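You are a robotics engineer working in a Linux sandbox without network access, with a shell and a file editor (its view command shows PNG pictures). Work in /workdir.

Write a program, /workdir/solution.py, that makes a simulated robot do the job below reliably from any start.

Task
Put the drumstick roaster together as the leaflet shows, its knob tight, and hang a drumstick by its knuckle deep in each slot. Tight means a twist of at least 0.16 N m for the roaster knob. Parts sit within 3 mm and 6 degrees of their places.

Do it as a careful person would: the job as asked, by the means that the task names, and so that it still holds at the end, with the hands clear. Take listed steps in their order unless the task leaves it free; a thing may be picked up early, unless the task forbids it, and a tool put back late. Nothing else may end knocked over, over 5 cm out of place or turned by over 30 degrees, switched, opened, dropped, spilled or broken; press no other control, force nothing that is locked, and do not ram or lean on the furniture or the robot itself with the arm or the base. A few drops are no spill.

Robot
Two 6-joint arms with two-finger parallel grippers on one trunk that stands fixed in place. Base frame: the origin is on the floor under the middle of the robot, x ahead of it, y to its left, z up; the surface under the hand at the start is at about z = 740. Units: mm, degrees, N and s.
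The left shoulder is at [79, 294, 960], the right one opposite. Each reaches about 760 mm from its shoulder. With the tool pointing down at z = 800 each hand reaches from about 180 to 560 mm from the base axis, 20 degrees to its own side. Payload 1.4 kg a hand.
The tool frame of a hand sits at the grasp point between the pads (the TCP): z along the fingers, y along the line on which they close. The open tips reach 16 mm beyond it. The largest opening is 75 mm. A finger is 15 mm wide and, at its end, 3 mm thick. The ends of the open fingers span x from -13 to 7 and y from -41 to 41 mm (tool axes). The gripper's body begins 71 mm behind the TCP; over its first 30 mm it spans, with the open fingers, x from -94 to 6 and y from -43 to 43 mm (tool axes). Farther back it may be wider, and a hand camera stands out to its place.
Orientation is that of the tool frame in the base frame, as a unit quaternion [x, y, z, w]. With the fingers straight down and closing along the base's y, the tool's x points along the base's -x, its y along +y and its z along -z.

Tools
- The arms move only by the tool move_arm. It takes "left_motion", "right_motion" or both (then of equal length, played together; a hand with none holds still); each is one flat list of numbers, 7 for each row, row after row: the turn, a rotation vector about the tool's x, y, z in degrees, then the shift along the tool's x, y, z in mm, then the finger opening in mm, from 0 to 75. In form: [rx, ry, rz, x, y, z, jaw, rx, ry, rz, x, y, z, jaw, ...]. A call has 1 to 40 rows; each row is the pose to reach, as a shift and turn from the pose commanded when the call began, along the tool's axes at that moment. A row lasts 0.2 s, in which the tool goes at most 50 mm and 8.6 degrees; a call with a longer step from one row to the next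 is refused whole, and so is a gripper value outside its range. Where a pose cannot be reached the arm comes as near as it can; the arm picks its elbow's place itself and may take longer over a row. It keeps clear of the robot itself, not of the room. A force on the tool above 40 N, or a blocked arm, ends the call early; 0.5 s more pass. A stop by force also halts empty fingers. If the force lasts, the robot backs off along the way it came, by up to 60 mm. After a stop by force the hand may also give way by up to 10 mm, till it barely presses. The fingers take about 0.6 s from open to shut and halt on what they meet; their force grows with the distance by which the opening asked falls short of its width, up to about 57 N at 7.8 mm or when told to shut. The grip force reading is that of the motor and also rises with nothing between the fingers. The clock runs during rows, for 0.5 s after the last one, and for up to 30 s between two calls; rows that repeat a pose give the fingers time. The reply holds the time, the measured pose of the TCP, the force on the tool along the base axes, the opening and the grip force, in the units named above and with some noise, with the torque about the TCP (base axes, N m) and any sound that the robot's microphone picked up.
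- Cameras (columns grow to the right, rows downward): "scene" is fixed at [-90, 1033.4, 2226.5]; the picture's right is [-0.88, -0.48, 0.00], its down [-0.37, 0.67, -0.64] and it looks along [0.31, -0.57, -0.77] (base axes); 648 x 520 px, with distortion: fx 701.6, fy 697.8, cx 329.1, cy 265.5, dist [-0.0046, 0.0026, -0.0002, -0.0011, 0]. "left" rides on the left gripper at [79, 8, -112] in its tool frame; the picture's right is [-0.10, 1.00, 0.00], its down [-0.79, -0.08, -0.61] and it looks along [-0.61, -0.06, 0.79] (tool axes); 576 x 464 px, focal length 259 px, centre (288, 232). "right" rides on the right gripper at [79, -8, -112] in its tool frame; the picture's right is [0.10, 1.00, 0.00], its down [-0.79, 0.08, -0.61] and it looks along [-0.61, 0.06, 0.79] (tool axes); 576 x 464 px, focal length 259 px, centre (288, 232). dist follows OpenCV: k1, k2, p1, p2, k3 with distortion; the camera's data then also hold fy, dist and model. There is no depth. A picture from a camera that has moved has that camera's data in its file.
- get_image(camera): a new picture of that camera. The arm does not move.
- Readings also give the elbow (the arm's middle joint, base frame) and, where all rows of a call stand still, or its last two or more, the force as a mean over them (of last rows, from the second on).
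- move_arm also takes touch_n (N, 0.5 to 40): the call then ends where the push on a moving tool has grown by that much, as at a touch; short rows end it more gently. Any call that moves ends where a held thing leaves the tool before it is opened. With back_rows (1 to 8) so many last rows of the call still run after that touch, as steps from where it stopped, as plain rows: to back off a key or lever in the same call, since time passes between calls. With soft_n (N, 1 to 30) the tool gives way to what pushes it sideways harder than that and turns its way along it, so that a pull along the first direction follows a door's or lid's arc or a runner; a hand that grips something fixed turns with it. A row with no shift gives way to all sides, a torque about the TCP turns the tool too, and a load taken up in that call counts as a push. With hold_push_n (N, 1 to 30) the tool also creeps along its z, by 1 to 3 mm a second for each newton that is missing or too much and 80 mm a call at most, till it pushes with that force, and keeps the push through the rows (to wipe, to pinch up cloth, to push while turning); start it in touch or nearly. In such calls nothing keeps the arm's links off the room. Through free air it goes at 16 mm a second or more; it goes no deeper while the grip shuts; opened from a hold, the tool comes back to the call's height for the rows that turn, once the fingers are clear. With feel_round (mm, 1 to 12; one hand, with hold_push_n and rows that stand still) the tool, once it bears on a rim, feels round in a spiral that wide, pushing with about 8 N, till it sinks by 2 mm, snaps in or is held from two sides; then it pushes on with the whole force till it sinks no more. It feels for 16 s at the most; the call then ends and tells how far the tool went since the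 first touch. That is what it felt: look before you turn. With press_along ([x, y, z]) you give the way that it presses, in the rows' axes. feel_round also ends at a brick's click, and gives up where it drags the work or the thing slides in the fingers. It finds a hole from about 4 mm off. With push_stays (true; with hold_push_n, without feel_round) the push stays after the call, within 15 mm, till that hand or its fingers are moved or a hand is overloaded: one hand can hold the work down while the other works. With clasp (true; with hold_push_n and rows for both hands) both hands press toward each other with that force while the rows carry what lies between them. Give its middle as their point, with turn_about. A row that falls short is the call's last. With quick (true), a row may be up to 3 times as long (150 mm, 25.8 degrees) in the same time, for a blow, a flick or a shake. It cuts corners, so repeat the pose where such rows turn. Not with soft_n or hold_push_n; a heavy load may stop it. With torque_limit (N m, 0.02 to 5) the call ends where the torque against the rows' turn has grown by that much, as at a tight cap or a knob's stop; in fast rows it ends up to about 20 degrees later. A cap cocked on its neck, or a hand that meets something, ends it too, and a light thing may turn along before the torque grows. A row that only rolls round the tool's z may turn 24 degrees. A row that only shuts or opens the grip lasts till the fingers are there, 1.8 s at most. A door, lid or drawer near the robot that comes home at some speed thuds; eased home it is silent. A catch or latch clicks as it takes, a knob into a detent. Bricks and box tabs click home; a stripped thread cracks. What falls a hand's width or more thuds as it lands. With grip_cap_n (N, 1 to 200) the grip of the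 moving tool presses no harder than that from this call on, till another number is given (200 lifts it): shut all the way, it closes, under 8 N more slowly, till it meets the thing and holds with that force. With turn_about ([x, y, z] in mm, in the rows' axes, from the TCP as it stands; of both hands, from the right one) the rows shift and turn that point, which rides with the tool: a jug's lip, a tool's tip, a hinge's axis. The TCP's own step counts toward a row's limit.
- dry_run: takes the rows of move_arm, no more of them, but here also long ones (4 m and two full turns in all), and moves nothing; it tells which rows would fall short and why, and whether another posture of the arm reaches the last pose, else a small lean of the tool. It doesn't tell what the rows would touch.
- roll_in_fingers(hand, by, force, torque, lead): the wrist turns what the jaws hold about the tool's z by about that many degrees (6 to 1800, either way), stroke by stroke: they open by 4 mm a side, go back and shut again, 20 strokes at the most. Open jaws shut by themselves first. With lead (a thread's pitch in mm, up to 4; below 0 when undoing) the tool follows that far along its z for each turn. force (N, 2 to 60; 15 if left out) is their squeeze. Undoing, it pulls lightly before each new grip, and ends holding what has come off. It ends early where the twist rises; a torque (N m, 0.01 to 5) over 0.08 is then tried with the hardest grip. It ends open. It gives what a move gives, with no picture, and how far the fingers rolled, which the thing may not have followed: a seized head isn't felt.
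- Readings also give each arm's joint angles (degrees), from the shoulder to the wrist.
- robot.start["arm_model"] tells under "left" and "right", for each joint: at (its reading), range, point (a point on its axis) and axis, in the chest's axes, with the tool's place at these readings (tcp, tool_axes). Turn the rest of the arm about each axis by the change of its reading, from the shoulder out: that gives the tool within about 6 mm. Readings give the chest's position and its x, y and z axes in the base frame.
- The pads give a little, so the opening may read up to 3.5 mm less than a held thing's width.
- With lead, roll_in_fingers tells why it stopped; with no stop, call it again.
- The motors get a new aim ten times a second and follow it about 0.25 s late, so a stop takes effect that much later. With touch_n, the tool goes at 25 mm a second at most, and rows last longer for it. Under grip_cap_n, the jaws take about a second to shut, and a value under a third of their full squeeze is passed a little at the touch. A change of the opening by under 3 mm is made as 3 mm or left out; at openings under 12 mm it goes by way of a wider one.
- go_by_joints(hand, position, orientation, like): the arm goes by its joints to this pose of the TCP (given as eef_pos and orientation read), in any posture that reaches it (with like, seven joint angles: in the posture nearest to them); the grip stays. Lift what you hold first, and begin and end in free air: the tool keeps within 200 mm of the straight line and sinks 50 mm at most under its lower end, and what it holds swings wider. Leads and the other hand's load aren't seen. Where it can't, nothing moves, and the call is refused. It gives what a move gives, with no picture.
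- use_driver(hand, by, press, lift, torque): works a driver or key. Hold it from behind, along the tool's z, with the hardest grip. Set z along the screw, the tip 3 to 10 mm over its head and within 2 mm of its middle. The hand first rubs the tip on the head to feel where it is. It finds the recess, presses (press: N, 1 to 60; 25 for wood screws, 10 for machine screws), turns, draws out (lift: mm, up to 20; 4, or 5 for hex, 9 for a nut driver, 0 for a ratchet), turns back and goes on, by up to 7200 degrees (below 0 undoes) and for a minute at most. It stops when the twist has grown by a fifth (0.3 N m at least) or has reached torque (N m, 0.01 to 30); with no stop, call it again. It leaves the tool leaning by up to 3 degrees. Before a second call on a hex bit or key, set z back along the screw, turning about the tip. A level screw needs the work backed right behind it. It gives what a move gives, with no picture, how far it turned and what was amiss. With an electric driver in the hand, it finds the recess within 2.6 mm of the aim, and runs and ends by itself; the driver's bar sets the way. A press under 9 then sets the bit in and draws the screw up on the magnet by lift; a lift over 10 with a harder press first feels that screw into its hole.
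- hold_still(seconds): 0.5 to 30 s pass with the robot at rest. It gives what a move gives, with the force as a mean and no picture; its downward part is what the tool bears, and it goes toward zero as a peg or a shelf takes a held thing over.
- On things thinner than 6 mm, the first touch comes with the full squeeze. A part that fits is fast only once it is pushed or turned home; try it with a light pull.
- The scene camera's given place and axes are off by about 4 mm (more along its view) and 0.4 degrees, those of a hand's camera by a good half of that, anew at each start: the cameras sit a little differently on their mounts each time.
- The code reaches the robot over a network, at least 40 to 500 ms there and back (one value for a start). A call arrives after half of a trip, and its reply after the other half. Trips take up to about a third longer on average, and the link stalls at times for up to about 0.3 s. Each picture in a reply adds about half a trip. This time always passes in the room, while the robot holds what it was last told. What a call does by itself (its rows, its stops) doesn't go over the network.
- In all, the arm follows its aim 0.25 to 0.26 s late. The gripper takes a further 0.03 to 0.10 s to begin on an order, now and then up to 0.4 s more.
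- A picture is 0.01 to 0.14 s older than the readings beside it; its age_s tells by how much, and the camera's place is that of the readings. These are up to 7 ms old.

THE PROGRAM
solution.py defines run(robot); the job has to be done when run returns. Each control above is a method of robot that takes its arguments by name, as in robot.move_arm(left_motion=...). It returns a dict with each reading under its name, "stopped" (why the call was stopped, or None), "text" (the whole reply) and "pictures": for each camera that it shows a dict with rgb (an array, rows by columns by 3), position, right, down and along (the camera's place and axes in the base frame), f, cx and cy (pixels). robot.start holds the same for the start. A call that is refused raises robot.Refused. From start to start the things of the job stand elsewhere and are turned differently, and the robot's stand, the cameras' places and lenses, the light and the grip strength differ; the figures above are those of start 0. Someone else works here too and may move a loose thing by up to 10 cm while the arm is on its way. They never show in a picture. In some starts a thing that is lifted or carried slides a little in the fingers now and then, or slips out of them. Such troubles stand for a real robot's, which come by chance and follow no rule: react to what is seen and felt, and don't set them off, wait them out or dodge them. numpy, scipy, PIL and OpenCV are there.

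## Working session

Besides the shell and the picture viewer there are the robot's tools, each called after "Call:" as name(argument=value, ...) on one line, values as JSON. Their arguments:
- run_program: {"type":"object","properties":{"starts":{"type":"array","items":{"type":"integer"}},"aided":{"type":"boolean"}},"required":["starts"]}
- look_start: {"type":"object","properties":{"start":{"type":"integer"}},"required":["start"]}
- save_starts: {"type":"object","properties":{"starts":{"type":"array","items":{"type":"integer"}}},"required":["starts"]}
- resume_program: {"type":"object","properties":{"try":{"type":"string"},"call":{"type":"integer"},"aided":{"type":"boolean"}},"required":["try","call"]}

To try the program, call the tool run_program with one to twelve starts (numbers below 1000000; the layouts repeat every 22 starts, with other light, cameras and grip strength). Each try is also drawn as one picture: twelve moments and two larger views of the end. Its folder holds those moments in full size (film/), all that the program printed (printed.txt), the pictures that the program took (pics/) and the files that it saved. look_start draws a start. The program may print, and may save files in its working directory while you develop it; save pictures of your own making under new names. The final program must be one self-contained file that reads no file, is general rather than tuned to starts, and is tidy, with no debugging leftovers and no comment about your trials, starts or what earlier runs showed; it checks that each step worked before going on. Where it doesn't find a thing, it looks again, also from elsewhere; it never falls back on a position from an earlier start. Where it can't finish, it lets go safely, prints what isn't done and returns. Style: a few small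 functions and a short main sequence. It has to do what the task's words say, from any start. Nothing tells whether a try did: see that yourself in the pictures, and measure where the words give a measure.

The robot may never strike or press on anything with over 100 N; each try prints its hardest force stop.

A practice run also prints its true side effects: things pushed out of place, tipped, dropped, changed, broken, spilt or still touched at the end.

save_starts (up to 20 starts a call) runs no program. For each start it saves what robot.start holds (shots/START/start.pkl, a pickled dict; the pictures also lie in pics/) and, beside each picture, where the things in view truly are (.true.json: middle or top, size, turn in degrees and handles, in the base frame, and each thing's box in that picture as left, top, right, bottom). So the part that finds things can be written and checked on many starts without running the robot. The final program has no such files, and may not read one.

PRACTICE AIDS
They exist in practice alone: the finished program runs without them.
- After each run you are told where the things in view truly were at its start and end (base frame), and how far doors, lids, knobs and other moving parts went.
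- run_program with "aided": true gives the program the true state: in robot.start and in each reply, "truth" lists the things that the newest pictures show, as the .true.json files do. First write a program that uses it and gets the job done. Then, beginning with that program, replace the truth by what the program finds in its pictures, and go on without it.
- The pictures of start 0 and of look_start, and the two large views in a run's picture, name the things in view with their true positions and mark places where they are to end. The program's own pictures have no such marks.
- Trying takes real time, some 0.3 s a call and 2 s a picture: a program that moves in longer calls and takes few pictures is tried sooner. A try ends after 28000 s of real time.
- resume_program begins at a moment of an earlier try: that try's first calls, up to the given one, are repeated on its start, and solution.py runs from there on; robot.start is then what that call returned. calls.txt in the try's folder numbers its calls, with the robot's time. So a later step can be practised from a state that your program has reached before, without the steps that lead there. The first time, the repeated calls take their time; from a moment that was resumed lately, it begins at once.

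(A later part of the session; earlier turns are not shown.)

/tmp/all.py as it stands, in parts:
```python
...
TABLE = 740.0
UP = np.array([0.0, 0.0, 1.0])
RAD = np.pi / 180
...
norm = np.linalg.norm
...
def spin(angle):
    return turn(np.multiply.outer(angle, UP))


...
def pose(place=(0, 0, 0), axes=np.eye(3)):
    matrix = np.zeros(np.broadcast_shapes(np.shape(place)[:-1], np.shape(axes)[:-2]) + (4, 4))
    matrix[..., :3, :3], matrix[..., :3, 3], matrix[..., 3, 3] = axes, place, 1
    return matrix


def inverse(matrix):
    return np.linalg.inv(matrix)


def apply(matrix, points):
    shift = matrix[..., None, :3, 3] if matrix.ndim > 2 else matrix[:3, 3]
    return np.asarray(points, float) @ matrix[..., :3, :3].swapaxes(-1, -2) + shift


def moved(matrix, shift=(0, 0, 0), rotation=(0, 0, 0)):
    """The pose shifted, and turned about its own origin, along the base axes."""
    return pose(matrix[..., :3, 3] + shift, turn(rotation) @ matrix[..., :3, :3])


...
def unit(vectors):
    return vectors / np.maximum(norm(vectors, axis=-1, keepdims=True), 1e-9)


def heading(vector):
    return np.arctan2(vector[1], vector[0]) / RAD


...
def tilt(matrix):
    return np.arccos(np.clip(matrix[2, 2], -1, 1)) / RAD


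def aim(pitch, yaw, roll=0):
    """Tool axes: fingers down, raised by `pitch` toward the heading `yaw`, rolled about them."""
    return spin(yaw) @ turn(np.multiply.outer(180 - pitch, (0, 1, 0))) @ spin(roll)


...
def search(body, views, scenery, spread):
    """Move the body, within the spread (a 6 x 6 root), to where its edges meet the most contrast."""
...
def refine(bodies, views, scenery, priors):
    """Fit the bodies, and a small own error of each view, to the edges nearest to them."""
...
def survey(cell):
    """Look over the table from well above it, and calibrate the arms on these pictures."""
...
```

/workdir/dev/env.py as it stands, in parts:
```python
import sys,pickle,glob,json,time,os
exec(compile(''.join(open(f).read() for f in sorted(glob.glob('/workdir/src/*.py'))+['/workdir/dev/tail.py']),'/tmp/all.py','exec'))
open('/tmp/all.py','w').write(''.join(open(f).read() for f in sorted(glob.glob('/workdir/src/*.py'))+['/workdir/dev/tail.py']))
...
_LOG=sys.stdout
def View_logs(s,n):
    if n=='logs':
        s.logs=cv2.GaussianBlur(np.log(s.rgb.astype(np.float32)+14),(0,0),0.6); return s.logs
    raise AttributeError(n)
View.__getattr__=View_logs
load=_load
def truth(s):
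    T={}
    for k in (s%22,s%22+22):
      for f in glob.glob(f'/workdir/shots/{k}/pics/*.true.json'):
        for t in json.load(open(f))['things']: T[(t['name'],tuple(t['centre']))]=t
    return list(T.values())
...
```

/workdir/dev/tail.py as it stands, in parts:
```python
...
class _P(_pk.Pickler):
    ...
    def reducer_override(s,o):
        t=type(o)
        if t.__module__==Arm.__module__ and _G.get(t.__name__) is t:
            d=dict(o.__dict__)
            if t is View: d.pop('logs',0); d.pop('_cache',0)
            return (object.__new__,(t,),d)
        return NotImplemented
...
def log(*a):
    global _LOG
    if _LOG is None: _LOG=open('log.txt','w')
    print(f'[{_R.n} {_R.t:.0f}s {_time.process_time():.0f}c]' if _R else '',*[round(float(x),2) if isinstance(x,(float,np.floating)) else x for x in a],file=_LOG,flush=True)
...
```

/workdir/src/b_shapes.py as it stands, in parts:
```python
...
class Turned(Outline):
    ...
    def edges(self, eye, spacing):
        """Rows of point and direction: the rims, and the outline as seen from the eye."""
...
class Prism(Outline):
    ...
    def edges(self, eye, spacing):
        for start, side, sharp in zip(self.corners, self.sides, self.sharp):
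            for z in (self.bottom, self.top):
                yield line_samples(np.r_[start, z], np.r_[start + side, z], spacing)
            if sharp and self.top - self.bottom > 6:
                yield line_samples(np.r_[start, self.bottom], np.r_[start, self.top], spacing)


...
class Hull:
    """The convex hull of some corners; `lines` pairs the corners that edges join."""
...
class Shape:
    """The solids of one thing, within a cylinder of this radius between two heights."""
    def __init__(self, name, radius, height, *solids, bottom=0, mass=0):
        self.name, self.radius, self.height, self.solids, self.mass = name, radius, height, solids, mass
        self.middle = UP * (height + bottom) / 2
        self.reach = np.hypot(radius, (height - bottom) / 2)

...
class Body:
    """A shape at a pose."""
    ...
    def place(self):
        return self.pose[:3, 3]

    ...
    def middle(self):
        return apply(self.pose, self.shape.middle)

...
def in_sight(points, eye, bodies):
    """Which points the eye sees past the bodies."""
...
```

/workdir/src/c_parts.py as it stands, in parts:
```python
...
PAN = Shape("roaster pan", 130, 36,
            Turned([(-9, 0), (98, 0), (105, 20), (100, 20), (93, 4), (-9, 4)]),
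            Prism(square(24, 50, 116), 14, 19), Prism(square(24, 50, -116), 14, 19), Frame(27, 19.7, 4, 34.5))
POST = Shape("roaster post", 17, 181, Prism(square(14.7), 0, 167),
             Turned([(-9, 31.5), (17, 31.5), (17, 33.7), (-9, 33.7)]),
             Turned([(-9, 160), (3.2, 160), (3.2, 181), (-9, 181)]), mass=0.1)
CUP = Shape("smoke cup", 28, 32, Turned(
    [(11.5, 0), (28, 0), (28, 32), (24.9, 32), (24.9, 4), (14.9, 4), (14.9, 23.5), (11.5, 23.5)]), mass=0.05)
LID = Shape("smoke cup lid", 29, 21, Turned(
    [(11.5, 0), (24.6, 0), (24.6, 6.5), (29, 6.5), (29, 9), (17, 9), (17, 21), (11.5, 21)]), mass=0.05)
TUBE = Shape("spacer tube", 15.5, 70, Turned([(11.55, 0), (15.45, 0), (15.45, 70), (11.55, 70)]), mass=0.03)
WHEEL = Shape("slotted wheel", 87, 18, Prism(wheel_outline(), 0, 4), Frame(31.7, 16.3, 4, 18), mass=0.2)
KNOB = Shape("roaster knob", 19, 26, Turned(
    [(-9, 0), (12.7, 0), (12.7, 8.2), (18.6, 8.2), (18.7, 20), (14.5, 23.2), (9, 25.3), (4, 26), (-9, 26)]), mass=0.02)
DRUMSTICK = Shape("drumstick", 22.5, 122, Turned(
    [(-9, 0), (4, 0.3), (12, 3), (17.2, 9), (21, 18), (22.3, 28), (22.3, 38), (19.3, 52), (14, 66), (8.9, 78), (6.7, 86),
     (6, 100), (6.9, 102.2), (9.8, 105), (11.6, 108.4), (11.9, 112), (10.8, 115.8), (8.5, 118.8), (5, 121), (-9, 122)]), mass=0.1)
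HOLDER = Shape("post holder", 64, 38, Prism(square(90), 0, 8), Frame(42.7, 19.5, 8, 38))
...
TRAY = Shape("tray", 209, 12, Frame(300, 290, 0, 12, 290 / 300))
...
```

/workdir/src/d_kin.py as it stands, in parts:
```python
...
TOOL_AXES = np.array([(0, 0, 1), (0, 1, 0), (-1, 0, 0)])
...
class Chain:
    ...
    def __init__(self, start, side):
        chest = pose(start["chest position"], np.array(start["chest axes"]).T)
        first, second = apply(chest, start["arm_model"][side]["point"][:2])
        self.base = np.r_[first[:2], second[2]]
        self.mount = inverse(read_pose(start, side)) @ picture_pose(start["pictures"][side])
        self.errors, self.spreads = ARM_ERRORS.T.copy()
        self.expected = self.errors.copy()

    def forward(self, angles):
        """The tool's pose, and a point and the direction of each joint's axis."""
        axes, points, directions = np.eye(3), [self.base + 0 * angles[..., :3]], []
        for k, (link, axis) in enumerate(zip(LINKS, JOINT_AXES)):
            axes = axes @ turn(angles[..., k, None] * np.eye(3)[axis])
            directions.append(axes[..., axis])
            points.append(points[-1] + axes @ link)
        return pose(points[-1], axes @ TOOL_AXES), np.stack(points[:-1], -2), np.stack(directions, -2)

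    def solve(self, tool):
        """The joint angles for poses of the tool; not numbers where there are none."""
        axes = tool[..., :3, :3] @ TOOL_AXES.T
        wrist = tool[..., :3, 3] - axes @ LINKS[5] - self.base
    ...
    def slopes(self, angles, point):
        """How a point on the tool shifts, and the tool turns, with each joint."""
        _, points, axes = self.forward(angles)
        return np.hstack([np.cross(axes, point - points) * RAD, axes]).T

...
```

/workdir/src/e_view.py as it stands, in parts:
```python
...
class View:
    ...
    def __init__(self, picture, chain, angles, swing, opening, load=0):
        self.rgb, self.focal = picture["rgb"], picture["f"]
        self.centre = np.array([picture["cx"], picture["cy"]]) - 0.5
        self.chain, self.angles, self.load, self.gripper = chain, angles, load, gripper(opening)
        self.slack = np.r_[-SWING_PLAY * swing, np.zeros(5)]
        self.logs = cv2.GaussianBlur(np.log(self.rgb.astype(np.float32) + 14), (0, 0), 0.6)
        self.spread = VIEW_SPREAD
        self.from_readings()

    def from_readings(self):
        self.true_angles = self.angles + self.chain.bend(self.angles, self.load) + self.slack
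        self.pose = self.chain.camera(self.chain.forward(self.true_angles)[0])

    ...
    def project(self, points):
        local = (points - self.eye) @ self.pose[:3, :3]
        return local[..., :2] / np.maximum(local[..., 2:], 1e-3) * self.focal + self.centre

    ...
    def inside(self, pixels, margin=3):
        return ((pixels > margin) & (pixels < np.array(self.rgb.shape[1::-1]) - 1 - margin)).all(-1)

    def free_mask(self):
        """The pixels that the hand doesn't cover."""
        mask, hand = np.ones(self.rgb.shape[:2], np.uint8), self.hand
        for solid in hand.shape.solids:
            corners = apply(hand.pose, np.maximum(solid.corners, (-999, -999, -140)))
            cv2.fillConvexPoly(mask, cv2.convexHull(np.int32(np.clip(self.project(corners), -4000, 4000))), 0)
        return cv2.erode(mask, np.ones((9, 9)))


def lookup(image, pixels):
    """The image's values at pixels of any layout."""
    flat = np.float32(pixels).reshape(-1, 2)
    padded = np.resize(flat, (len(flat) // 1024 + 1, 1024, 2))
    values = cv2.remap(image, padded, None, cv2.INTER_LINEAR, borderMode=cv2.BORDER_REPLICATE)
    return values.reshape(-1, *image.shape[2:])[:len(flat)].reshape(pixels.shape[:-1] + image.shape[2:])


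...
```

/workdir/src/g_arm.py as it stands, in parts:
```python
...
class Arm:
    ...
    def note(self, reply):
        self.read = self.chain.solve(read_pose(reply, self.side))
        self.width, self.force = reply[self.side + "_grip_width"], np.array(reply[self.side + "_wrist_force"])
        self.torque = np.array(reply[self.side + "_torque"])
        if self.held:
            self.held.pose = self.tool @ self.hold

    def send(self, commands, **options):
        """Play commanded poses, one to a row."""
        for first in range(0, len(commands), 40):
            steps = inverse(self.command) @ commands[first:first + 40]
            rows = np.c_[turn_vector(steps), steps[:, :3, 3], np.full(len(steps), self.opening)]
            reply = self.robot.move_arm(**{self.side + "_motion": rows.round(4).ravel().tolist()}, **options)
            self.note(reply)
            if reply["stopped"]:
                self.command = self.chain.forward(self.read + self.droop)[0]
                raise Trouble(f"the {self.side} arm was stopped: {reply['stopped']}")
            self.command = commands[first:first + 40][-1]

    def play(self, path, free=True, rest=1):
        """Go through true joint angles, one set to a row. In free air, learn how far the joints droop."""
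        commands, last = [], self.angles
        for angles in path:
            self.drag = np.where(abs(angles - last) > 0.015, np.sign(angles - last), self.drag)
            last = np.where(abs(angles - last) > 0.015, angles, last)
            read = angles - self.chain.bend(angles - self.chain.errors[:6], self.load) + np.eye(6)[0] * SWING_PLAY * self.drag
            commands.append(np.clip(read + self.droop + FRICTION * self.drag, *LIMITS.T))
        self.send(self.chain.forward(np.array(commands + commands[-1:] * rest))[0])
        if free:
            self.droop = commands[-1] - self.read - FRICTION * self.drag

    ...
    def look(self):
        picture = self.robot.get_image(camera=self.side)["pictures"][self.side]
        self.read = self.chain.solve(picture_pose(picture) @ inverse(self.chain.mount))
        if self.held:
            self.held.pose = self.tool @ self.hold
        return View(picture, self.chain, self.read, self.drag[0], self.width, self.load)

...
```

```bash
cd /workdir; python - <<'E'
p='/workdir/src/d_kin.py'; s=open(p).read()
s=s.replace("        self.expected = self.errors.copy()\n","        self.expected, self.frame = self.errors.copy(), np.eye(4)\n")
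s=s.replace('''        return pose(points[-1], axes @ TOOL_AXES), np.stack(points[:-1], -2), np.stack(directions, -2)

    def solve(self, tool):
        """The joint angles for poses of the tool; not numbers where there are none."""
''','''        points, directions = np.stack(points, -2), np.stack(directions, -2) @ self.frame[:3, :3].T
        return self.frame @ pose(points[..., 6, :], axes @ TOOL_AXES), apply(self.frame, points[..., :6, :]), directions

    def as_read(self, angles):
        return inverse(self.frame) @ self.forward(angles)[0]

    def from_read(self, tool):
        return self.solve(self.frame @ tool)

    def solve(self, tool):
        """The joint angles for poses of the tool; not numbers where there are none."""
        tool = inverse(self.frame) @ tool
''')
open(p,'w').write(s)
p='/workdir/src/g_arm.py'; s=open(p).read()
s=s.replace("self.chain.solve(read_pose","self.chain.from_read(read_pose").replace("self.chain.solve(picture_pose","self.chain.from_read(picture_pose")
s=s.replace("self.chain.forward(self.read + self.droop)[0]","self.chain.as_read(self.read + self.droop)").replace("self.chain.forward(np.array(commands + commands[-1:] * rest))[0]","self.chain.as_read(np.array(commands + commands[-1:] * rest))")
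open(p,'w').write(s)
p='/workdir/src/b_shapes.py'; s=open(p).read()
s=s.replace('''        self.middle = UP * (height + bottom) / 2
''','''        self.middle, self.templates = UP * (height + bottom) / 2, {}
''')
open(p,'w').write(s)
p='/workdir/src/e_view.py'; s=open(p).read()
s=s.replace('''        return cv2.erode(mask, np.ones((9, 9)))
''','''        return cv2.erode(mask, np.ones((9, 9)), borderValue=0)

    @functools.cached_property
    def logs(self):
        return cv2.GaussianBlur(np.log(self.rgb.astype(np.float32) + 14), (0, 0), 0.6)

    @functools.cached_property
    def tints(self):
        """Each pixel's redness, blueness and lightness, as compared with the green table."""
        tints = cv2.GaussianBlur(self.logs, (0, 0), 1) @ np.float32([(1, 0, 0), (-1, -1, 1), (0, 1, 0)])
        green = (tints[..., 0] < -0.1) & (tints[..., 1] < -0.1) & (abs(tints[..., 0] - tints[..., 1]) < 0.25)
        return tints - np.float32(np.median(tints[green], axis=0) if green.sum() > 2000 else (-0.3, -0.3, 4.7))

    @functools.cached_property
    def field(self):
        """For each pixel: its edge's strength along the doubled direction, whether it is free, and whether it stands out."""
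        channels = self.logs @ np.float32([(1 / 3, 0.35, 0.2), (1 / 3, -0.35, 0.2), (1 / 3, 0, -0.4)])
        dx, dy = (cv2.Sobel(channels, cv2.CV_32F, k, 1 - k, scale=1 / 8) for k in (1, 0))
        xx, yy, xy = (cv2.GaussianBlur((a * b).sum(2), (0, 0), 1.2) for a, b in ((dx, dx), (dy, dy), (dx, dy)))
        free, power = self.free_mask(), xx + yy + 0.025 ** 2
        odd = cv2.dilate(np.uint8((self.tints[..., 0] > 0.15) | (power > 0.04 ** 2)), np.ones((7, 7)))
        return np.float32(np.dstack([(xx - yy) / power, 2 * xy / power, 1 + 0 * xx, odd]) * free[..., None])
''').replace("        self.logs = cv2.GaussianBlur(np.log(self.rgb.astype(np.float32) + 14), (0, 0), 0.6)\n","")
open(p,'w').write(s)
p='/workdir/dev/tail.py'; s=open(p).read()
s=s.replace("d.pop('logs',0); d.pop('_cache',0)","d.pop('logs',0); d.pop('tints',0); d.pop('field',0)\n            if t is Shape: d['templates']={}")
open(p,'w').write(s)
p='/workdir/dev/env.py'; s=open(p).read()
i=s.index('def View_logs'); j=s.index('load=_load'); s=s[:i]+'Chain.frame=np.eye(4)\n'+s[j:]
open(p,'w').write(s)
p='/workdir/src/c_parts.py'; s=open(p).read()
s=s.replace("TRUNK =",'''LEAFLET = Shape("leaflet", 225, 260, Hull(
    [(x, y, z) for y in (-200, 200) for x, z in ((-98, 0), (58, 260), (100, 0))], [(0, 1), (3, 4), (0, 3), (1, 4)]))
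TRUNK =''')
open(p,'w').write(s)
E
cat > src/i_find.py <<'E'
# ---------------------------------------------------------------- finding things

def template(shape, sector):
    """Some points and directions of the edges that show from a sector round the shape."""
    if sector not in shape.templates:
        body, eye = Body(shape, np.eye(4)), shape.middle + aim(*np.multiply(sector, 15))[:, 2] * (350 + shape.reach)
        points, directions = body.edges(eye, max(3, shape.reach / 15))
        seen = np.flatnonzero(in_sight(points, eye, [body]))
        seen = seen[np.linspace(0, len(seen) - 1, min(len(seen), 64)).astype(int)]
        shape.templates[sector] = points[seen], directions[seen]
    return shape.templates[sector]


def match_template(shape, rest, spots, view):
    """For the shape, resting so, at each spot: the summed edge strength and the share of it in view."""
    middles = spots + apply(rest, shape.middle)
    toward = unit(view.eye - middles) @ rest[:3, :3]
    sectors = np.c_[np.arccos(-toward[:, 2]) / RAD, heading(toward.T)] / 15
    sectors[:, 1] *= np.isin(sectors[:, 0].round(), (0, 12), invert=True)
    sectors, sums = sectors.round().astype(int) @ (100, 1) + 50, np.zeros((len(spots), 2))
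    live = view.inside(view.project(middles), -shape.reach / 3) & (norm(view.eye - middles, axis=1) < 620 + shape.reach)
    for sector in np.unique(sectors[live]):
        rows = np.flatnonzero(live & (sectors == sector))
        points, directions = template(shape, (sector // 100, sector % 100 - 50))
        points, directions = apply(rest, points), directions @ rest[:3, :3].T
        along = unit((view.slopes(points + spots[rows].mean(0)) @ directions[..., None])[..., 0])
        doubled = np.c_[along[:, 1] ** 2 - along[:, 0] ** 2, -2 * along[:, 0] * along[:, 1]]
        local = np.float32((spots[rows] - view.eye) @ view.pose[:3, :3])[:, None] + np.float32(points @ view.pose[:3, :3])
        found = lookup(view.field, local[..., :2] * (view.focal / np.maximum(local[..., 2:], 1)) + np.float32(view.centre))
        sums[rows] = np.c_[found[..., :2].reshape(len(rows), -1) @ np.float32(doubled).ravel(), found[..., 2].sum(1)] / len(points)
    return sums * (400 / np.maximum(norm(view.eye - middles, axis=1), 300))[:, None] ** 2


def candidates(shape, rests, views, spots, count):
    """The poses at which the shape best matches the pictures, each well apart from the others."""
    found = []
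    for rest in rests:
        busy = spots
        for point in apply(rest, np.outer((0.5, 0.95, 0.15), UP * shape.height)):
            free, odd = sum(lookup(v.field, v.project(busy + point))[:, 2:] for v in views).T
            busy = busy[(odd > 0.55 * free) & (free > 0.5)] if shape.radius < 100 or shape is PAN else busy
        strength, shown = sum(match_template(shape, rest, busy, v) for v in views).T
        scores = strength / (shown + 0.2)
        found += [(scores[k], moved(rest, busy[k])) for k in np.argsort(-scores)[:150]]
    poses, middles = [], np.zeros((0, 6))
    for _, where in sorted(found, key=lambda f: -f[0]):
        ends = apply(where, [(0, 0, 0), UP * shape.height]).ravel()
        if len(poses) < count and np.all(norm(middles - ends, axis=1) > 0.3 * shape.reach + 6):
            poses.append(where)
            middles = np.vstack([middles, ends])
    return poses


def best_views(views, body, count=5):
    shown = [v for v in views if lookup(v.field, v.project(apply(body.pose, body.shape.skin)))[:, 2].mean() > 0.5]
    return sorted(shown, key=lambda v: norm(v.eye - body.middle))[:count]


def fit(body, views, scenery, spread):
    """Fit a body to the pictures, near the pose that it has; `spread` tells how far that may be off."""
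    spread, start = np.diag(spread) if np.ndim(spread) == 1 else spread, body.pose
    if views:
        search(body, views, scenery, spread)
        search(body, views, scenery, spread / 3)
        refine([body], views, scenery, [(start, spread)])
    return body


def grid(low, high, step):
    return np.array(list(itertools.product(np.arange(low[0], high[0], step), np.arange(low[1], high[1], step), [TABLE])))


def upright(period=None, step=6, height=0):
    return pose(UP * height, spin(np.arange(0, period or 1, step)))


def lying(foot, top, length, step=6):
    """Poses of a thing on its side, with its axis this high at its foot and its top."""
    axes = aim(90 + np.arcsin((top - foot) / length) / RAD, np.arange(0, 360, step), 180)
    return pose(UP * foot - axes[:, :, 2] * (length / 2, length / 2, 0), axes)


E
cat > dev/t15.py <<'E'
from env import *
s=int(sys.argv[1]); cell,views,marks=load(glob.glob(f'runs/01[02]_start{s}/survey.pkl')[0])
T={t['name']:t for t in truth(s)}
def tint(b,vs):
    o=[]
    for v in vs:
        P=apply(b.pose,b.shape.middle+(b.shape.skin-b.shape.middle)*.75); P=P[lookup(v.field,v.project(P))[:,2]>.9]; o.append(lookup(v.tints,v.project(P)))
    return np.median(np.vstack(o),0) if o else 0
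def show(sh,rests,step,n=3,sp=(3,3,2,.3,.3,3),lo=(230,-820),hi=(790,560)):
    t=time.time(); C=candidates(sh,rests,views,grid(lo,hi,step),n); t1=time.time()-t; out=[]
    for P in C:
        b=Body(sh,P); vs=best_views(views,b); fit(b,vs,[],sp); out.append(b); print('  ',sh.name,b.middle.round(),round(tilt(b.pose)),'sup',round(b.support,2),tint(b,vs))
    print(round(t1,1),round(time.time()-t-t1,1),T.get(sh.name,{}).get('centre')); return max(out,key=lambda b:b.support)
pan=show(PAN,upright(180,20,-6),6,2,(4,4,4,.5,.5,8))
F=pose(UP*(TABLE-pan.place[2]))
for a in cell.arms: a.chain.frame=F
for v in views: v.from_readings()
show(WHEEL,upright(90,5,12),5,2,(3,3,2,2,2,3)); show(TRAY,upright(180,3),6,2); 
show(LEAFLET,upright(360,3)[np.r_[-12:13]],8,2,(8,8,1,.1,.1,2),(650,-400),(950,200))
show(HOLDER,upright(90,8),4)
for sh in (CUP,LID,TUBE,KNOB): show(sh,upright(),3)
show(POST,upright(90,18),3)
if s in (3,9): show(POST,lying(18,7,181,4),3)
show(DRUMSTICK,lying(29,14,122,10),4,11,(3,3,2,3,3,4))
E
python dev/t15.py 3 > /tmp/a.txt & python dev/t15.py 0; wait; cat /tmp/a.txt
```

```text
   roaster pan [534.  23. 751.] 1 sup 0.56 [ 0.2   0.27 -0.67]
   roaster pan [ 561. -220.  747.] 0 sup 0.28 [0.23 0.16 0.03]
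6.1 1.6 [536.0, 16.0, 758.0]
   slotted wheel [ 548. -223.  763.] 1 sup 0.75 [0.24 0.17 0.06]
   slotted wheel [592. 408. 763.] 3 sup 0.22 [ 0.42 -0.01 -0.08]
11.7 1.7 [550.0, -230.0, 761.0]
   tray [543. 347. 745.] 1 sup 0.48 [ 0.46 -0.02 -0.08]
   tray [415. 334. 748.] 0 sup 0.31 [ 0.34  0.   -0.01]
44.8 0.8 None
   leaflet [802. -93. 870.] 0 sup 0.67 [0.22 0.2  0.45]
   leaflet [814. -15. 870.] 0 sup 0.54 [0.22 0.2  0.39]
3.4 0.5 None
   post holder [ 563. -374.  757.] 0 sup 0.67 [ 0.43 -0.13 -0.14]
   post holder [ 326. -789.  760.] 0 sup 0.26 [0.43 0.01 0.01]
   post holder [ 381. -669.  760.] 0 sup 0.35 [ 0.38  0.06 -0.36]
9.5 0.6 [560.0, -382.0, 759.0]
   smoke cup [361. 116. 757.] 0 sup 0.6 [ 0.22  0.06 -0.36]
   smoke cup [ 416. -433.  755.] 0 sup 0.38 [ 0.28  0.08 -0.28]
   smoke cup [361. 115. 758.] 0 sup 0.62 [ 0.22  0.06 -0.37]
1.4 1.1 [365.0, 111.0, 756.0]
   smoke cup lid [ 419. -433.  751.] 0 sup 0.7 [ 0.28  0.09 -0.26]
   smoke cup lid [360. 121. 750.] 0 sup 0.38 [ 0.18  0.06 -0.34]
   smoke cup lid [ 420. -207.  751.] 0 sup 0.34 [ 0.2   0.23 -0.55]
1.7 0.5 [415.0, -439.0, 750.0]
   spacer tube [ 362. -113.  777.] 0 sup 0.64 [ 0.19  0.26 -0.84]
   spacer tube [ 289. -664.  775.] 0 sup 0.49 [ 0.27  0.23 -0.48]
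   spacer tube [ 287. -658.  776.] 0 sup 0.49 [ 0.27  0.2  -0.44]
1.5 0.3 [362.0, -116.0, 775.0]
   roaster knob [ 421. -205.  755.] 0 sup 0.74 [ 0.21  0.24 -0.59]
   roaster knob [369. 121. 756.] 0 sup 0.51 [ 0.24  0.04 -0.35]
   roaster knob [ 420. -442.  751.] 0 sup 0.42 [ 0.27  0.08 -0.31]
1.5 0.5 [421.0, -210.0, 753.0]
   roaster post [ 507. -389.  828.] 0 sup 0.67 [ 0.16  0.08 -0.29]
   roaster post [ 262. -602.  832.] 0 sup 0.45 [ 0.29  0.12 -0.37]
   roaster post [ 241. -565.  832.] 1 sup 0.46 [ 0.31  0.12 -0.19]
8.6 0.9 [503.0, -395.0, 830.0]
   drumstick [497. 413. 765.] 95 sup 0.6 [ 0.54 -0.05  0.19]
   drumstick [512. 273. 765.] 96 sup 0.55 [ 0.54 -0.06  0.21]
   drumstick [578. 280. 764.] 96 sup 0.68 [ 0.56 -0.1   0.11]
   drumstick [630. 427. 763.] 96 sup 0.6 [ 0.55 -0.05  0.16]
   drumstick [566. 420. 761.] 97 sup 0.63 [ 0.54 -0.05  0.12]
   drumstick [447. 265. 765.] 96 sup 0.68 [ 0.54 -0.07  0.16]
   drumstick [644. 288. 762.] 99 sup 0.62 [ 0.55 -0.05  0.16]
   drumstick [432. 405. 764.] 97 sup 0.63 [ 0.53 -0.06  0.13]
   drumstick [643. 426. 760.] 99 sup 0.43 [ 0.54 -0.04  0.25]
   drumstick [584. 289. 765.] 94 sup 0.37 [ 0.55 -0.09  0.08]
   drumstick [395. 404. 766.] 93 sup 0.39 [ 0.33  0.07 -0.04]
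24.4 2.6 None
   roaster pan [569.  32. 754.] 1 sup 0.7 [ 0.21  0.28 -0.67]
   roaster pan [ 694. -198.  750.] 0 sup 0.25 [0.22 0.12 0.01]
6.1 1.6 [570.0, 20.0, 758.0]
   slotted wheel [ 673. -202.  759.] 6 sup 0.69 [ 0.23  0.17 -0.  ]
   slotted wheel [ 651. -208.  761.] 4 sup 0.27 [ 0.24  0.17 -0.03]
11.8 1.7 [672.0, -216.0, 758.0]
   tray [507. 381. 746.] 0 sup 0.55 [ 0.43 -0.01 -0.07]
   tray [449. 374. 746.] 0 sup 0.43 [ 0.36  0.01 -0.02]
43.6 0.8 None
   leaflet [894. -32. 871.] 0 sup 0.72 [0.22 0.19 0.35]
   leaflet [885.  46. 871.] 0 sup 0.57 [0.22 0.2  0.29]
3.5 0.4 None
   post holder [ 671. -370.  759.] 0 sup 0.8 [ 0.44 -0.15 -0.07]
   post holder [ 692. -357.  758.] 0 sup 0.38 [ 0.44 -0.14 -0.02]
   post holder [423. 266. 759.] 0 sup 0.41 [ 0.35  0.02 -0.06]
9.3 0.9 None
   smoke cup [414. -63. 756.] 0 sup 0.75 [ 0.2   0.02 -0.45]
   smoke cup [ 502. -441.  756.] 0 sup 0.38 [ 0.26  0.09 -0.29]
   smoke cup [ 685. -369.  755.] 0 sup 0.33 [ 0.45 -0.16 -0.17]
1.7 0.9 [413.0, -71.0, 756.0]
   smoke cup lid [ 498. -437.  752.] 0 sup 0.72 [ 0.27  0.09 -0.34]
   smoke cup lid [413. -62. 747.] 0 sup 0.46 [ 0.11  0.03 -0.47]
   smoke cup lid [ 418. -239.  750.] 0 sup 0.34 [ 0.2   0.23 -0.62]
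1.7 0.4 [489.0, -448.0, 750.0]
   spacer tube [ 499. -190.  775.] 0 sup 0.77 [ 0.19  0.27 -1.01]
   spacer tube [ 316. -638.  776.] 0 sup 0.36 [ 0.24  0.23 -0.87]
   spacer tube [ 323. -650.  773.] 0 sup 0.43 [ 0.24  0.23 -0.89]
1.5 0.3 [494.0, -199.0, 775.0]
   roaster knob [ 416. -239.  756.] 0 sup 0.8 [ 0.21  0.24 -0.68]
   roaster knob [422. -67. 751.] 0 sup 0.51 [ 0.23  0.03 -0.34]
   roaster knob [412. -73. 758.] 0 sup 0.48 [ 0.26  0.04 -0.41]
1.5 0.4 [412.0, -246.0, 753.0]
   roaster post [ 301. -604.  831.] 0 sup 0.33 [ 0.24  0.24 -1.02]
   roaster post [282. 502. 832.] 0 sup 0.51 [ 0.16  0.1  -0.58]
   roaster post [ 265. -559.  831.] 0 sup 0.41 [ 0.31  0.12 -0.39]
7.7 0.6 [546.0, -469.0, 753.0]
   roaster post [ 556. -457.  753.] 93 sup 0.73 [0.2  0.19 0.06]
   roaster post [289. 545. 753.] 93 sup 0.41 [0.21 0.1  0.07]
   roaster post [287. 541. 752.] 93 sup 0.35 [0.25 0.11 0.13]
95.7 0.5 [546.0, -469.0, 753.0]
   drumstick [544. 319. 764.] 95 sup 0.74 [ 0.55 -0.09  0.07]
   drumstick [458. 450. 764.] 96 sup 0.64 [ 0.5  -0.01  0.12]
   drumstick [415. 297. 762.] 98 sup 0.71 [ 0.54 -0.07  0.08]
   drumstick [395. 438. 761.] 98 sup 0.74 [ 0.5  -0.04  0.12]
   drumstick [611. 330. 762.] 96 sup 0.64 [ 0.52 -0.03  0.1 ]
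   drumstick [482. 311. 759.] 98 sup 0.68 [ 0.51 -0.02  0.14]
   drumstick [527. 459. 760.] 100 sup 0.67 [ 0.52 -0.04  0.11]
   drumstick [592. 470. 760.] 98 sup 0.67 [ 0.51 -0.01  0.1 ]
   drumstick [623. 327. 759.] 99 sup 0.52 [ 0.49 -0.02  0.18]
   drumstick [599. 464. 763.] 97 sup 0.5 [ 0.52 -0.    0.16]
   drumstick [544. 319. 764.] 98 sup 0.69 [ 0.55 -0.09  0.06]
19.4 1.5 None
```

```bash
cd /workdir; ls; wc -l src/*.py dev/*.py; cat src/a_base.py src/b_shapes.py
```

```text
__pycache__
dev
pics
runs
shots
solution.py
src
start0
viz
  108 src/a_base.py
  170 src/b_shapes.py
   61 src/c_parts.py
   99 src/d_kin.py
  189 src/e_view.py
  113 src/f_fit.py
  111 src/g_arm.py
   88 src/h_cell.py
   82 src/i_find.py
   80 dev/ba.py
   50 dev/ba2.py
   21 dev/dims.py
   56 dev/env.py
   43 dev/fitkin.py
   33 dev/kin.py
   42 dev/lib.py
   14 dev/ml.py
   16 dev/mont.py
   37 dev/old.py
   17 dev/t1.py
    3 dev/t10.py
   15 dev/t11.py
   30 dev/t12.py
   16 dev/t13.py
   32 dev/t14.py
   24 dev/t15.py
   10 dev/t2.py
    7 dev/t3.py
   17 dev/t4.py
   26 dev/t5.py
   12 dev/t6.py
   15 dev/t7.py
   32 dev/t8.py
    5 dev/t9.py
   13 dev/tab.py
   49 dev/tail.py
    5 dev/x1.py
 1741 total
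"""Put the drumstick roaster together and hang a drumstick in each of its slots.

The arms first calibrate themselves on their own pictures. Parts are then found
by fitting their shapes to the edges in the pictures of the hand cameras.
Units: mm, degrees, N. A pose is a 4 x 4 matrix in the base frame.
"""
import functools
import itertools

import cv2
import numpy as np
from scipy.linalg import block_diag
from scipy.ndimage import gaussian_filter1d, maximum_filter
from scipy.sparse import coo_matrix
from scipy.sparse.csgraph import connected_components, dijkstra
from scipy.spatial import ConvexHull
from scipy.spatial.transform import Rotation

TABLE = 740.0
UP = np.array([0.0, 0.0, 1.0])
RAD = np.pi / 180
CROSS = np.cross(np.eye(3), np.eye(3)[:, None]).reshape(3, 9)
norm = np.linalg.norm


class Trouble(Exception):
    """A step did not work."""


# ---------------------------------------------------------------- geometry

def turn(vector):
    """The matrices of rotation vectors."""
    cross = cross_matrix(np.asarray(vector, float) * RAD)
    angle = norm(vector, axis=-1)[..., None, None] / 180
    return np.eye(3) + np.sinc(angle) * cross + 0.5 * np.sinc(angle / 2) ** 2 * cross @ cross


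def spin(angle):
    return turn(np.multiply.outer(angle, UP))


def turn_vector(matrix):
    return Rotation.from_matrix(matrix[..., :3, :3]).as_rotvec() / RAD


def pose(place=(0, 0, 0), axes=np.eye(3)):
    matrix = np.zeros(np.broadcast_shapes(np.shape(place)[:-1], np.shape(axes)[:-2]) + (4, 4))
    matrix[..., :3, :3], matrix[..., :3, 3], matrix[..., 3, 3] = axes, place, 1
    return matrix


def inverse(matrix):
    return np.linalg.inv(matrix)


def apply(matrix, points):
    shift = matrix[..., None, :3, 3] if matrix.ndim > 2 else matrix[:3, 3]
    return np.asarray(points, float) @ matrix[..., :3, :3].swapaxes(-1, -2) + shift


def moved(matrix, shift=(0, 0, 0), rotation=(0, 0, 0)):
    """The pose shifted, and turned about its own origin, along the base axes."""
    return pose(matrix[..., :3, 3] + shift, turn(rotation) @ matrix[..., :3, :3])


def difference(first, second):
    """The shift and turn that `moved` needs to bring the first pose to the second."""
    return np.r_[second[:3, 3] - first[:3, 3], turn_vector(second[:3, :3] @ first[:3, :3].T)]


def between(first, second, shares):
    """The poses at these shares of the straight way from one pose to another."""
    steps = np.multiply.outer(shares, difference(first, second))
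    return moved(first, steps[..., :3], steps[..., 3:])


def unit(vectors):
    return vectors / np.maximum(norm(vectors, axis=-1, keepdims=True), 1e-9)


def heading(vector):
    return np.arctan2(vector[1], vector[0]) / RAD


def level(angle):
    """The level unit vector with this heading."""
    angle = np.asarray(angle) * RAD
    return np.stack([np.cos(angle), np.sin(angle), 0 * angle], -1)


def wrap(angle, period=360):
    return (angle + period / 2) % period - period / 2


def tilt(matrix):
    return np.arccos(np.clip(matrix[2, 2], -1, 1)) / RAD


def aim(pitch, yaw, roll=0):
    """Tool axes: fingers down, raised by `pitch` toward the heading `yaw`, rolled about them."""
    return spin(yaw) @ turn(np.multiply.outer(180 - pitch, (0, 1, 0))) @ spin(roll)


def cross_matrix(vectors):
    return (vectors @ CROSS).reshape(vectors.shape + (3,))


# ---------------------------------------------------------------- shapes

class Outline:
    """A closed polygon with a table of signed distances."""
    CELL = 0.25

    def __init__(self, corners):
        self.corners = np.array(corners, float)
        self.low = self.corners.min(0) - 12
        self.last = ((self.corners.max(0) + 12 - self.low) / self.CELL).astype(int)
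        mask = np.zeros(self.last[::-1] + 1, np.uint8)
        cv2.fillPoly(mask, [np.int32((self.corners - self.low) / self.CELL * 16)], 1, shift=4)
        outside, inside = (cv2.distanceTransform(m, cv2.DIST_L2, 0) for m in (1 - mask, mask))
        self.table = (outside - np.maximum(inside - 1, 0)) * self.CELL
        self.sides = np.roll(self.corners, -1, 0) - self.corners
        self.sharp = (unit(self.sides) * unit(np.roll(self.sides, 1, 0))).sum(1) < 0.85

    def distance(self, flat):
        cells = (flat - self.low) / self.CELL
        near = np.clip(cells, 0, self.last)
        index = (near + 0.5).astype(int)
        value, beyond = self.table[index[:, 1], index[:, 0]], norm(cells - near, axis=1) * self.CELL
        return np.where(beyond > 0, np.hypot(value, beyond), value)


def line_samples(start, end, spacing):
    count = max(1, round(norm(end - start) / spacing))
    points = start + np.outer((np.arange(count) + 0.5) / count, end - start)
    return np.hstack([points, np.tile(unit(end - start), (count, 1))])


class Turned(Outline):
    """A solid of revolution about z; its outline is given as (radius, z)."""

    def solid_distance(self, points):
        return self.distance(np.c_[np.hypot(points[:, 0], points[:, 1]), points[:, 2]])

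    def edges(self, eye, spacing):
        """Rows of point and direction: the rims, and the outline as seen from the eye."""
        for radius, z in self.corners[self.sharp & (self.corners[:, 0] > 0)]:
            angles = np.linspace(0, 360, max(10, int(6.3 * radius / spacing)), endpoint=False)
            yield np.hstack([radius * level(angles) + z * UP, level(angles + 90)])
        for start, side in zip(self.corners, self.sides):
            if abs(side[1]) < 1.5 or min(start[0], start[0] + side[0]) <= 0:
                continue
            cosine = (start[0] + (eye[2] - start[1]) * side[0] / side[1]) / max(norm(eye[:2]), 1e-6)
            for sign in (-1, 1) if abs(cosine) < 1 else ():
                out = level(heading(eye) + sign * np.arccos(cosine) / RAD)
                yield line_samples(*(r * out + z * UP for r, z in (start, start + side)), spacing)


class Prism(Outline):
    """An outline in x and y, drawn out between two heights."""

    def __init__(self, corners, bottom, top):
        super().__init__(corners)
        self.bottom, self.top = bottom, top

    def solid_distance(self, points):
        flat = self.distance(points[:, :2])
        high = np.maximum(self.bottom - points[:, 2], points[:, 2] - self.top)
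        return np.where((flat > 0) & (high > 0), np.hypot(flat, high), np.maximum(flat, high))

    def edges(self, eye, spacing):
        for start, side, sharp in zip(self.corners, self.sides, self.sharp):
            for z in (self.bottom, self.top):
                yield line_samples(np.r_[start, z], np.r_[start + side, z], spacing)
            if sharp and self.top - self.bottom > 6:
                yield line_samples(np.r_[start, self.bottom], np.r_[start, self.top], spacing)


class Frame(Prism):
    """Four walls round a square or oblong hole."""

    def __init__(self, outer, inner, bottom, top, ratio=1):
        super().__init__(square(outer, outer * ratio), bottom, top)
        self.hole = Prism(square(inner, inner * ratio), bottom, top)

    def distance(self, flat):
        return np.maximum(super().distance(flat), -self.hole.distance(flat))

    def edges(self, eye, spacing):
        yield from super().edges(eye, spacing)
        yield from self.hole.edges(eye, spacing)


class Hull:
    """The convex hull of some corners; `lines` pairs the corners that edges join."""

    def __init__(self, corners, lines=()):
        self.corners, self.lines = np.array(corners, float), lines
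        self.planes = np.unique(ConvexHull(self.corners).equations.round(4), axis=0)

    def solid_distance(self, points):
        return (points @ self.planes[:, :3].T + self.planes[:, 3]).max(1)

    def edges(self, eye, spacing):
        for first, second in self.lines:
            yield line_samples(self.corners[first], self.corners[second], spacing)


def square(size, depth=None, x=0):
    return np.array([(-1, -1), (1, -1), (1, 1), (-1, 1)]) * (size / 2, (depth or size) / 2) + (x, 0)


def block(low, high):
    return Hull(list(itertools.product(*zip(low, high))))


class Shape:
    """The solids of one thing, within a cylinder of this radius between two heights."""

    def __init__(self, name, radius, height, *solids, bottom=0, mass=0):
        self.name, self.radius, self.height, self.solids, self.mass = name, radius, height, solids, mass
        self.middle, self.templates = UP * (height + bottom) / 2, {}
        self.reach = np.hypot(radius, (height - bottom) / 2)

    def distance(self, points):
        return np.min([solid.solid_distance(points) for solid in self.solids], axis=0)

    def skin(self):
        """Points all over the surface."""
        eyes = 1e4 * level(np.arange(0, 360, 45))
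        points = np.vstack([e[:, :3] for eye in eyes for solid in self.solids for e in solid.edges(eye, 6)])
        return points[np.unique(np.floor(points / 7), axis=0, return_index=True)[1]]


class Body:
    """A shape at a pose."""

    def __init__(self, shape, where):
        self.shape, self.pose = shape, where
        self.support, self.shown, self.doubt = 0, 0, np.eye(6)

    @property
    def place(self):
        return self.pose[:3, 3]

    @property
    def middle(self):
        return apply(self.pose, self.shape.middle)

    def distance(self, points):
        return self.shape.distance((points - self.place) @ self.pose[:3, :3])

    def edges(self, eye, spacing):
        local = apply(inverse(self.pose), eye)
        rows = np.vstack([e for solid in self.shape.solids for e in solid.edges(local, spacing)])
        return apply(self.pose, rows[:, :3]), rows[:, 3:] @ self.pose[:3, :3].T


def in_sight(points, eye, bodies):
    """Which points the eye sees past the bodies."""
    length = norm(eye - points, axis=1)
    rays, seen = unit(eye - points), np.ones(len(points), bool)
    for body in bodies:
        along = ((body.middle - points) * rays).sum(1)
        aside = norm(points + rays * np.clip(along, 0, length)[:, None] - body.middle, axis=1)
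        live = np.flatnonzero(seen & (aside < body.shape.reach))
        gone = np.maximum(along[live] - body.shape.reach, 0.8)
        while len(live):
            gap = body.distance(points[live] + rays[live] * gone[:, None])
            seen[live[gap < -0.3]] = False
            gone = gone + np.maximum(gap, np.minimum(0.6 + 0.05 * gone, 2))
            more = (gap >= -0.3) & (gone < np.minimum(along[live] + body.shape.reach, length[live]))
            live, gone = live[more], gone[more]
    return seen
```

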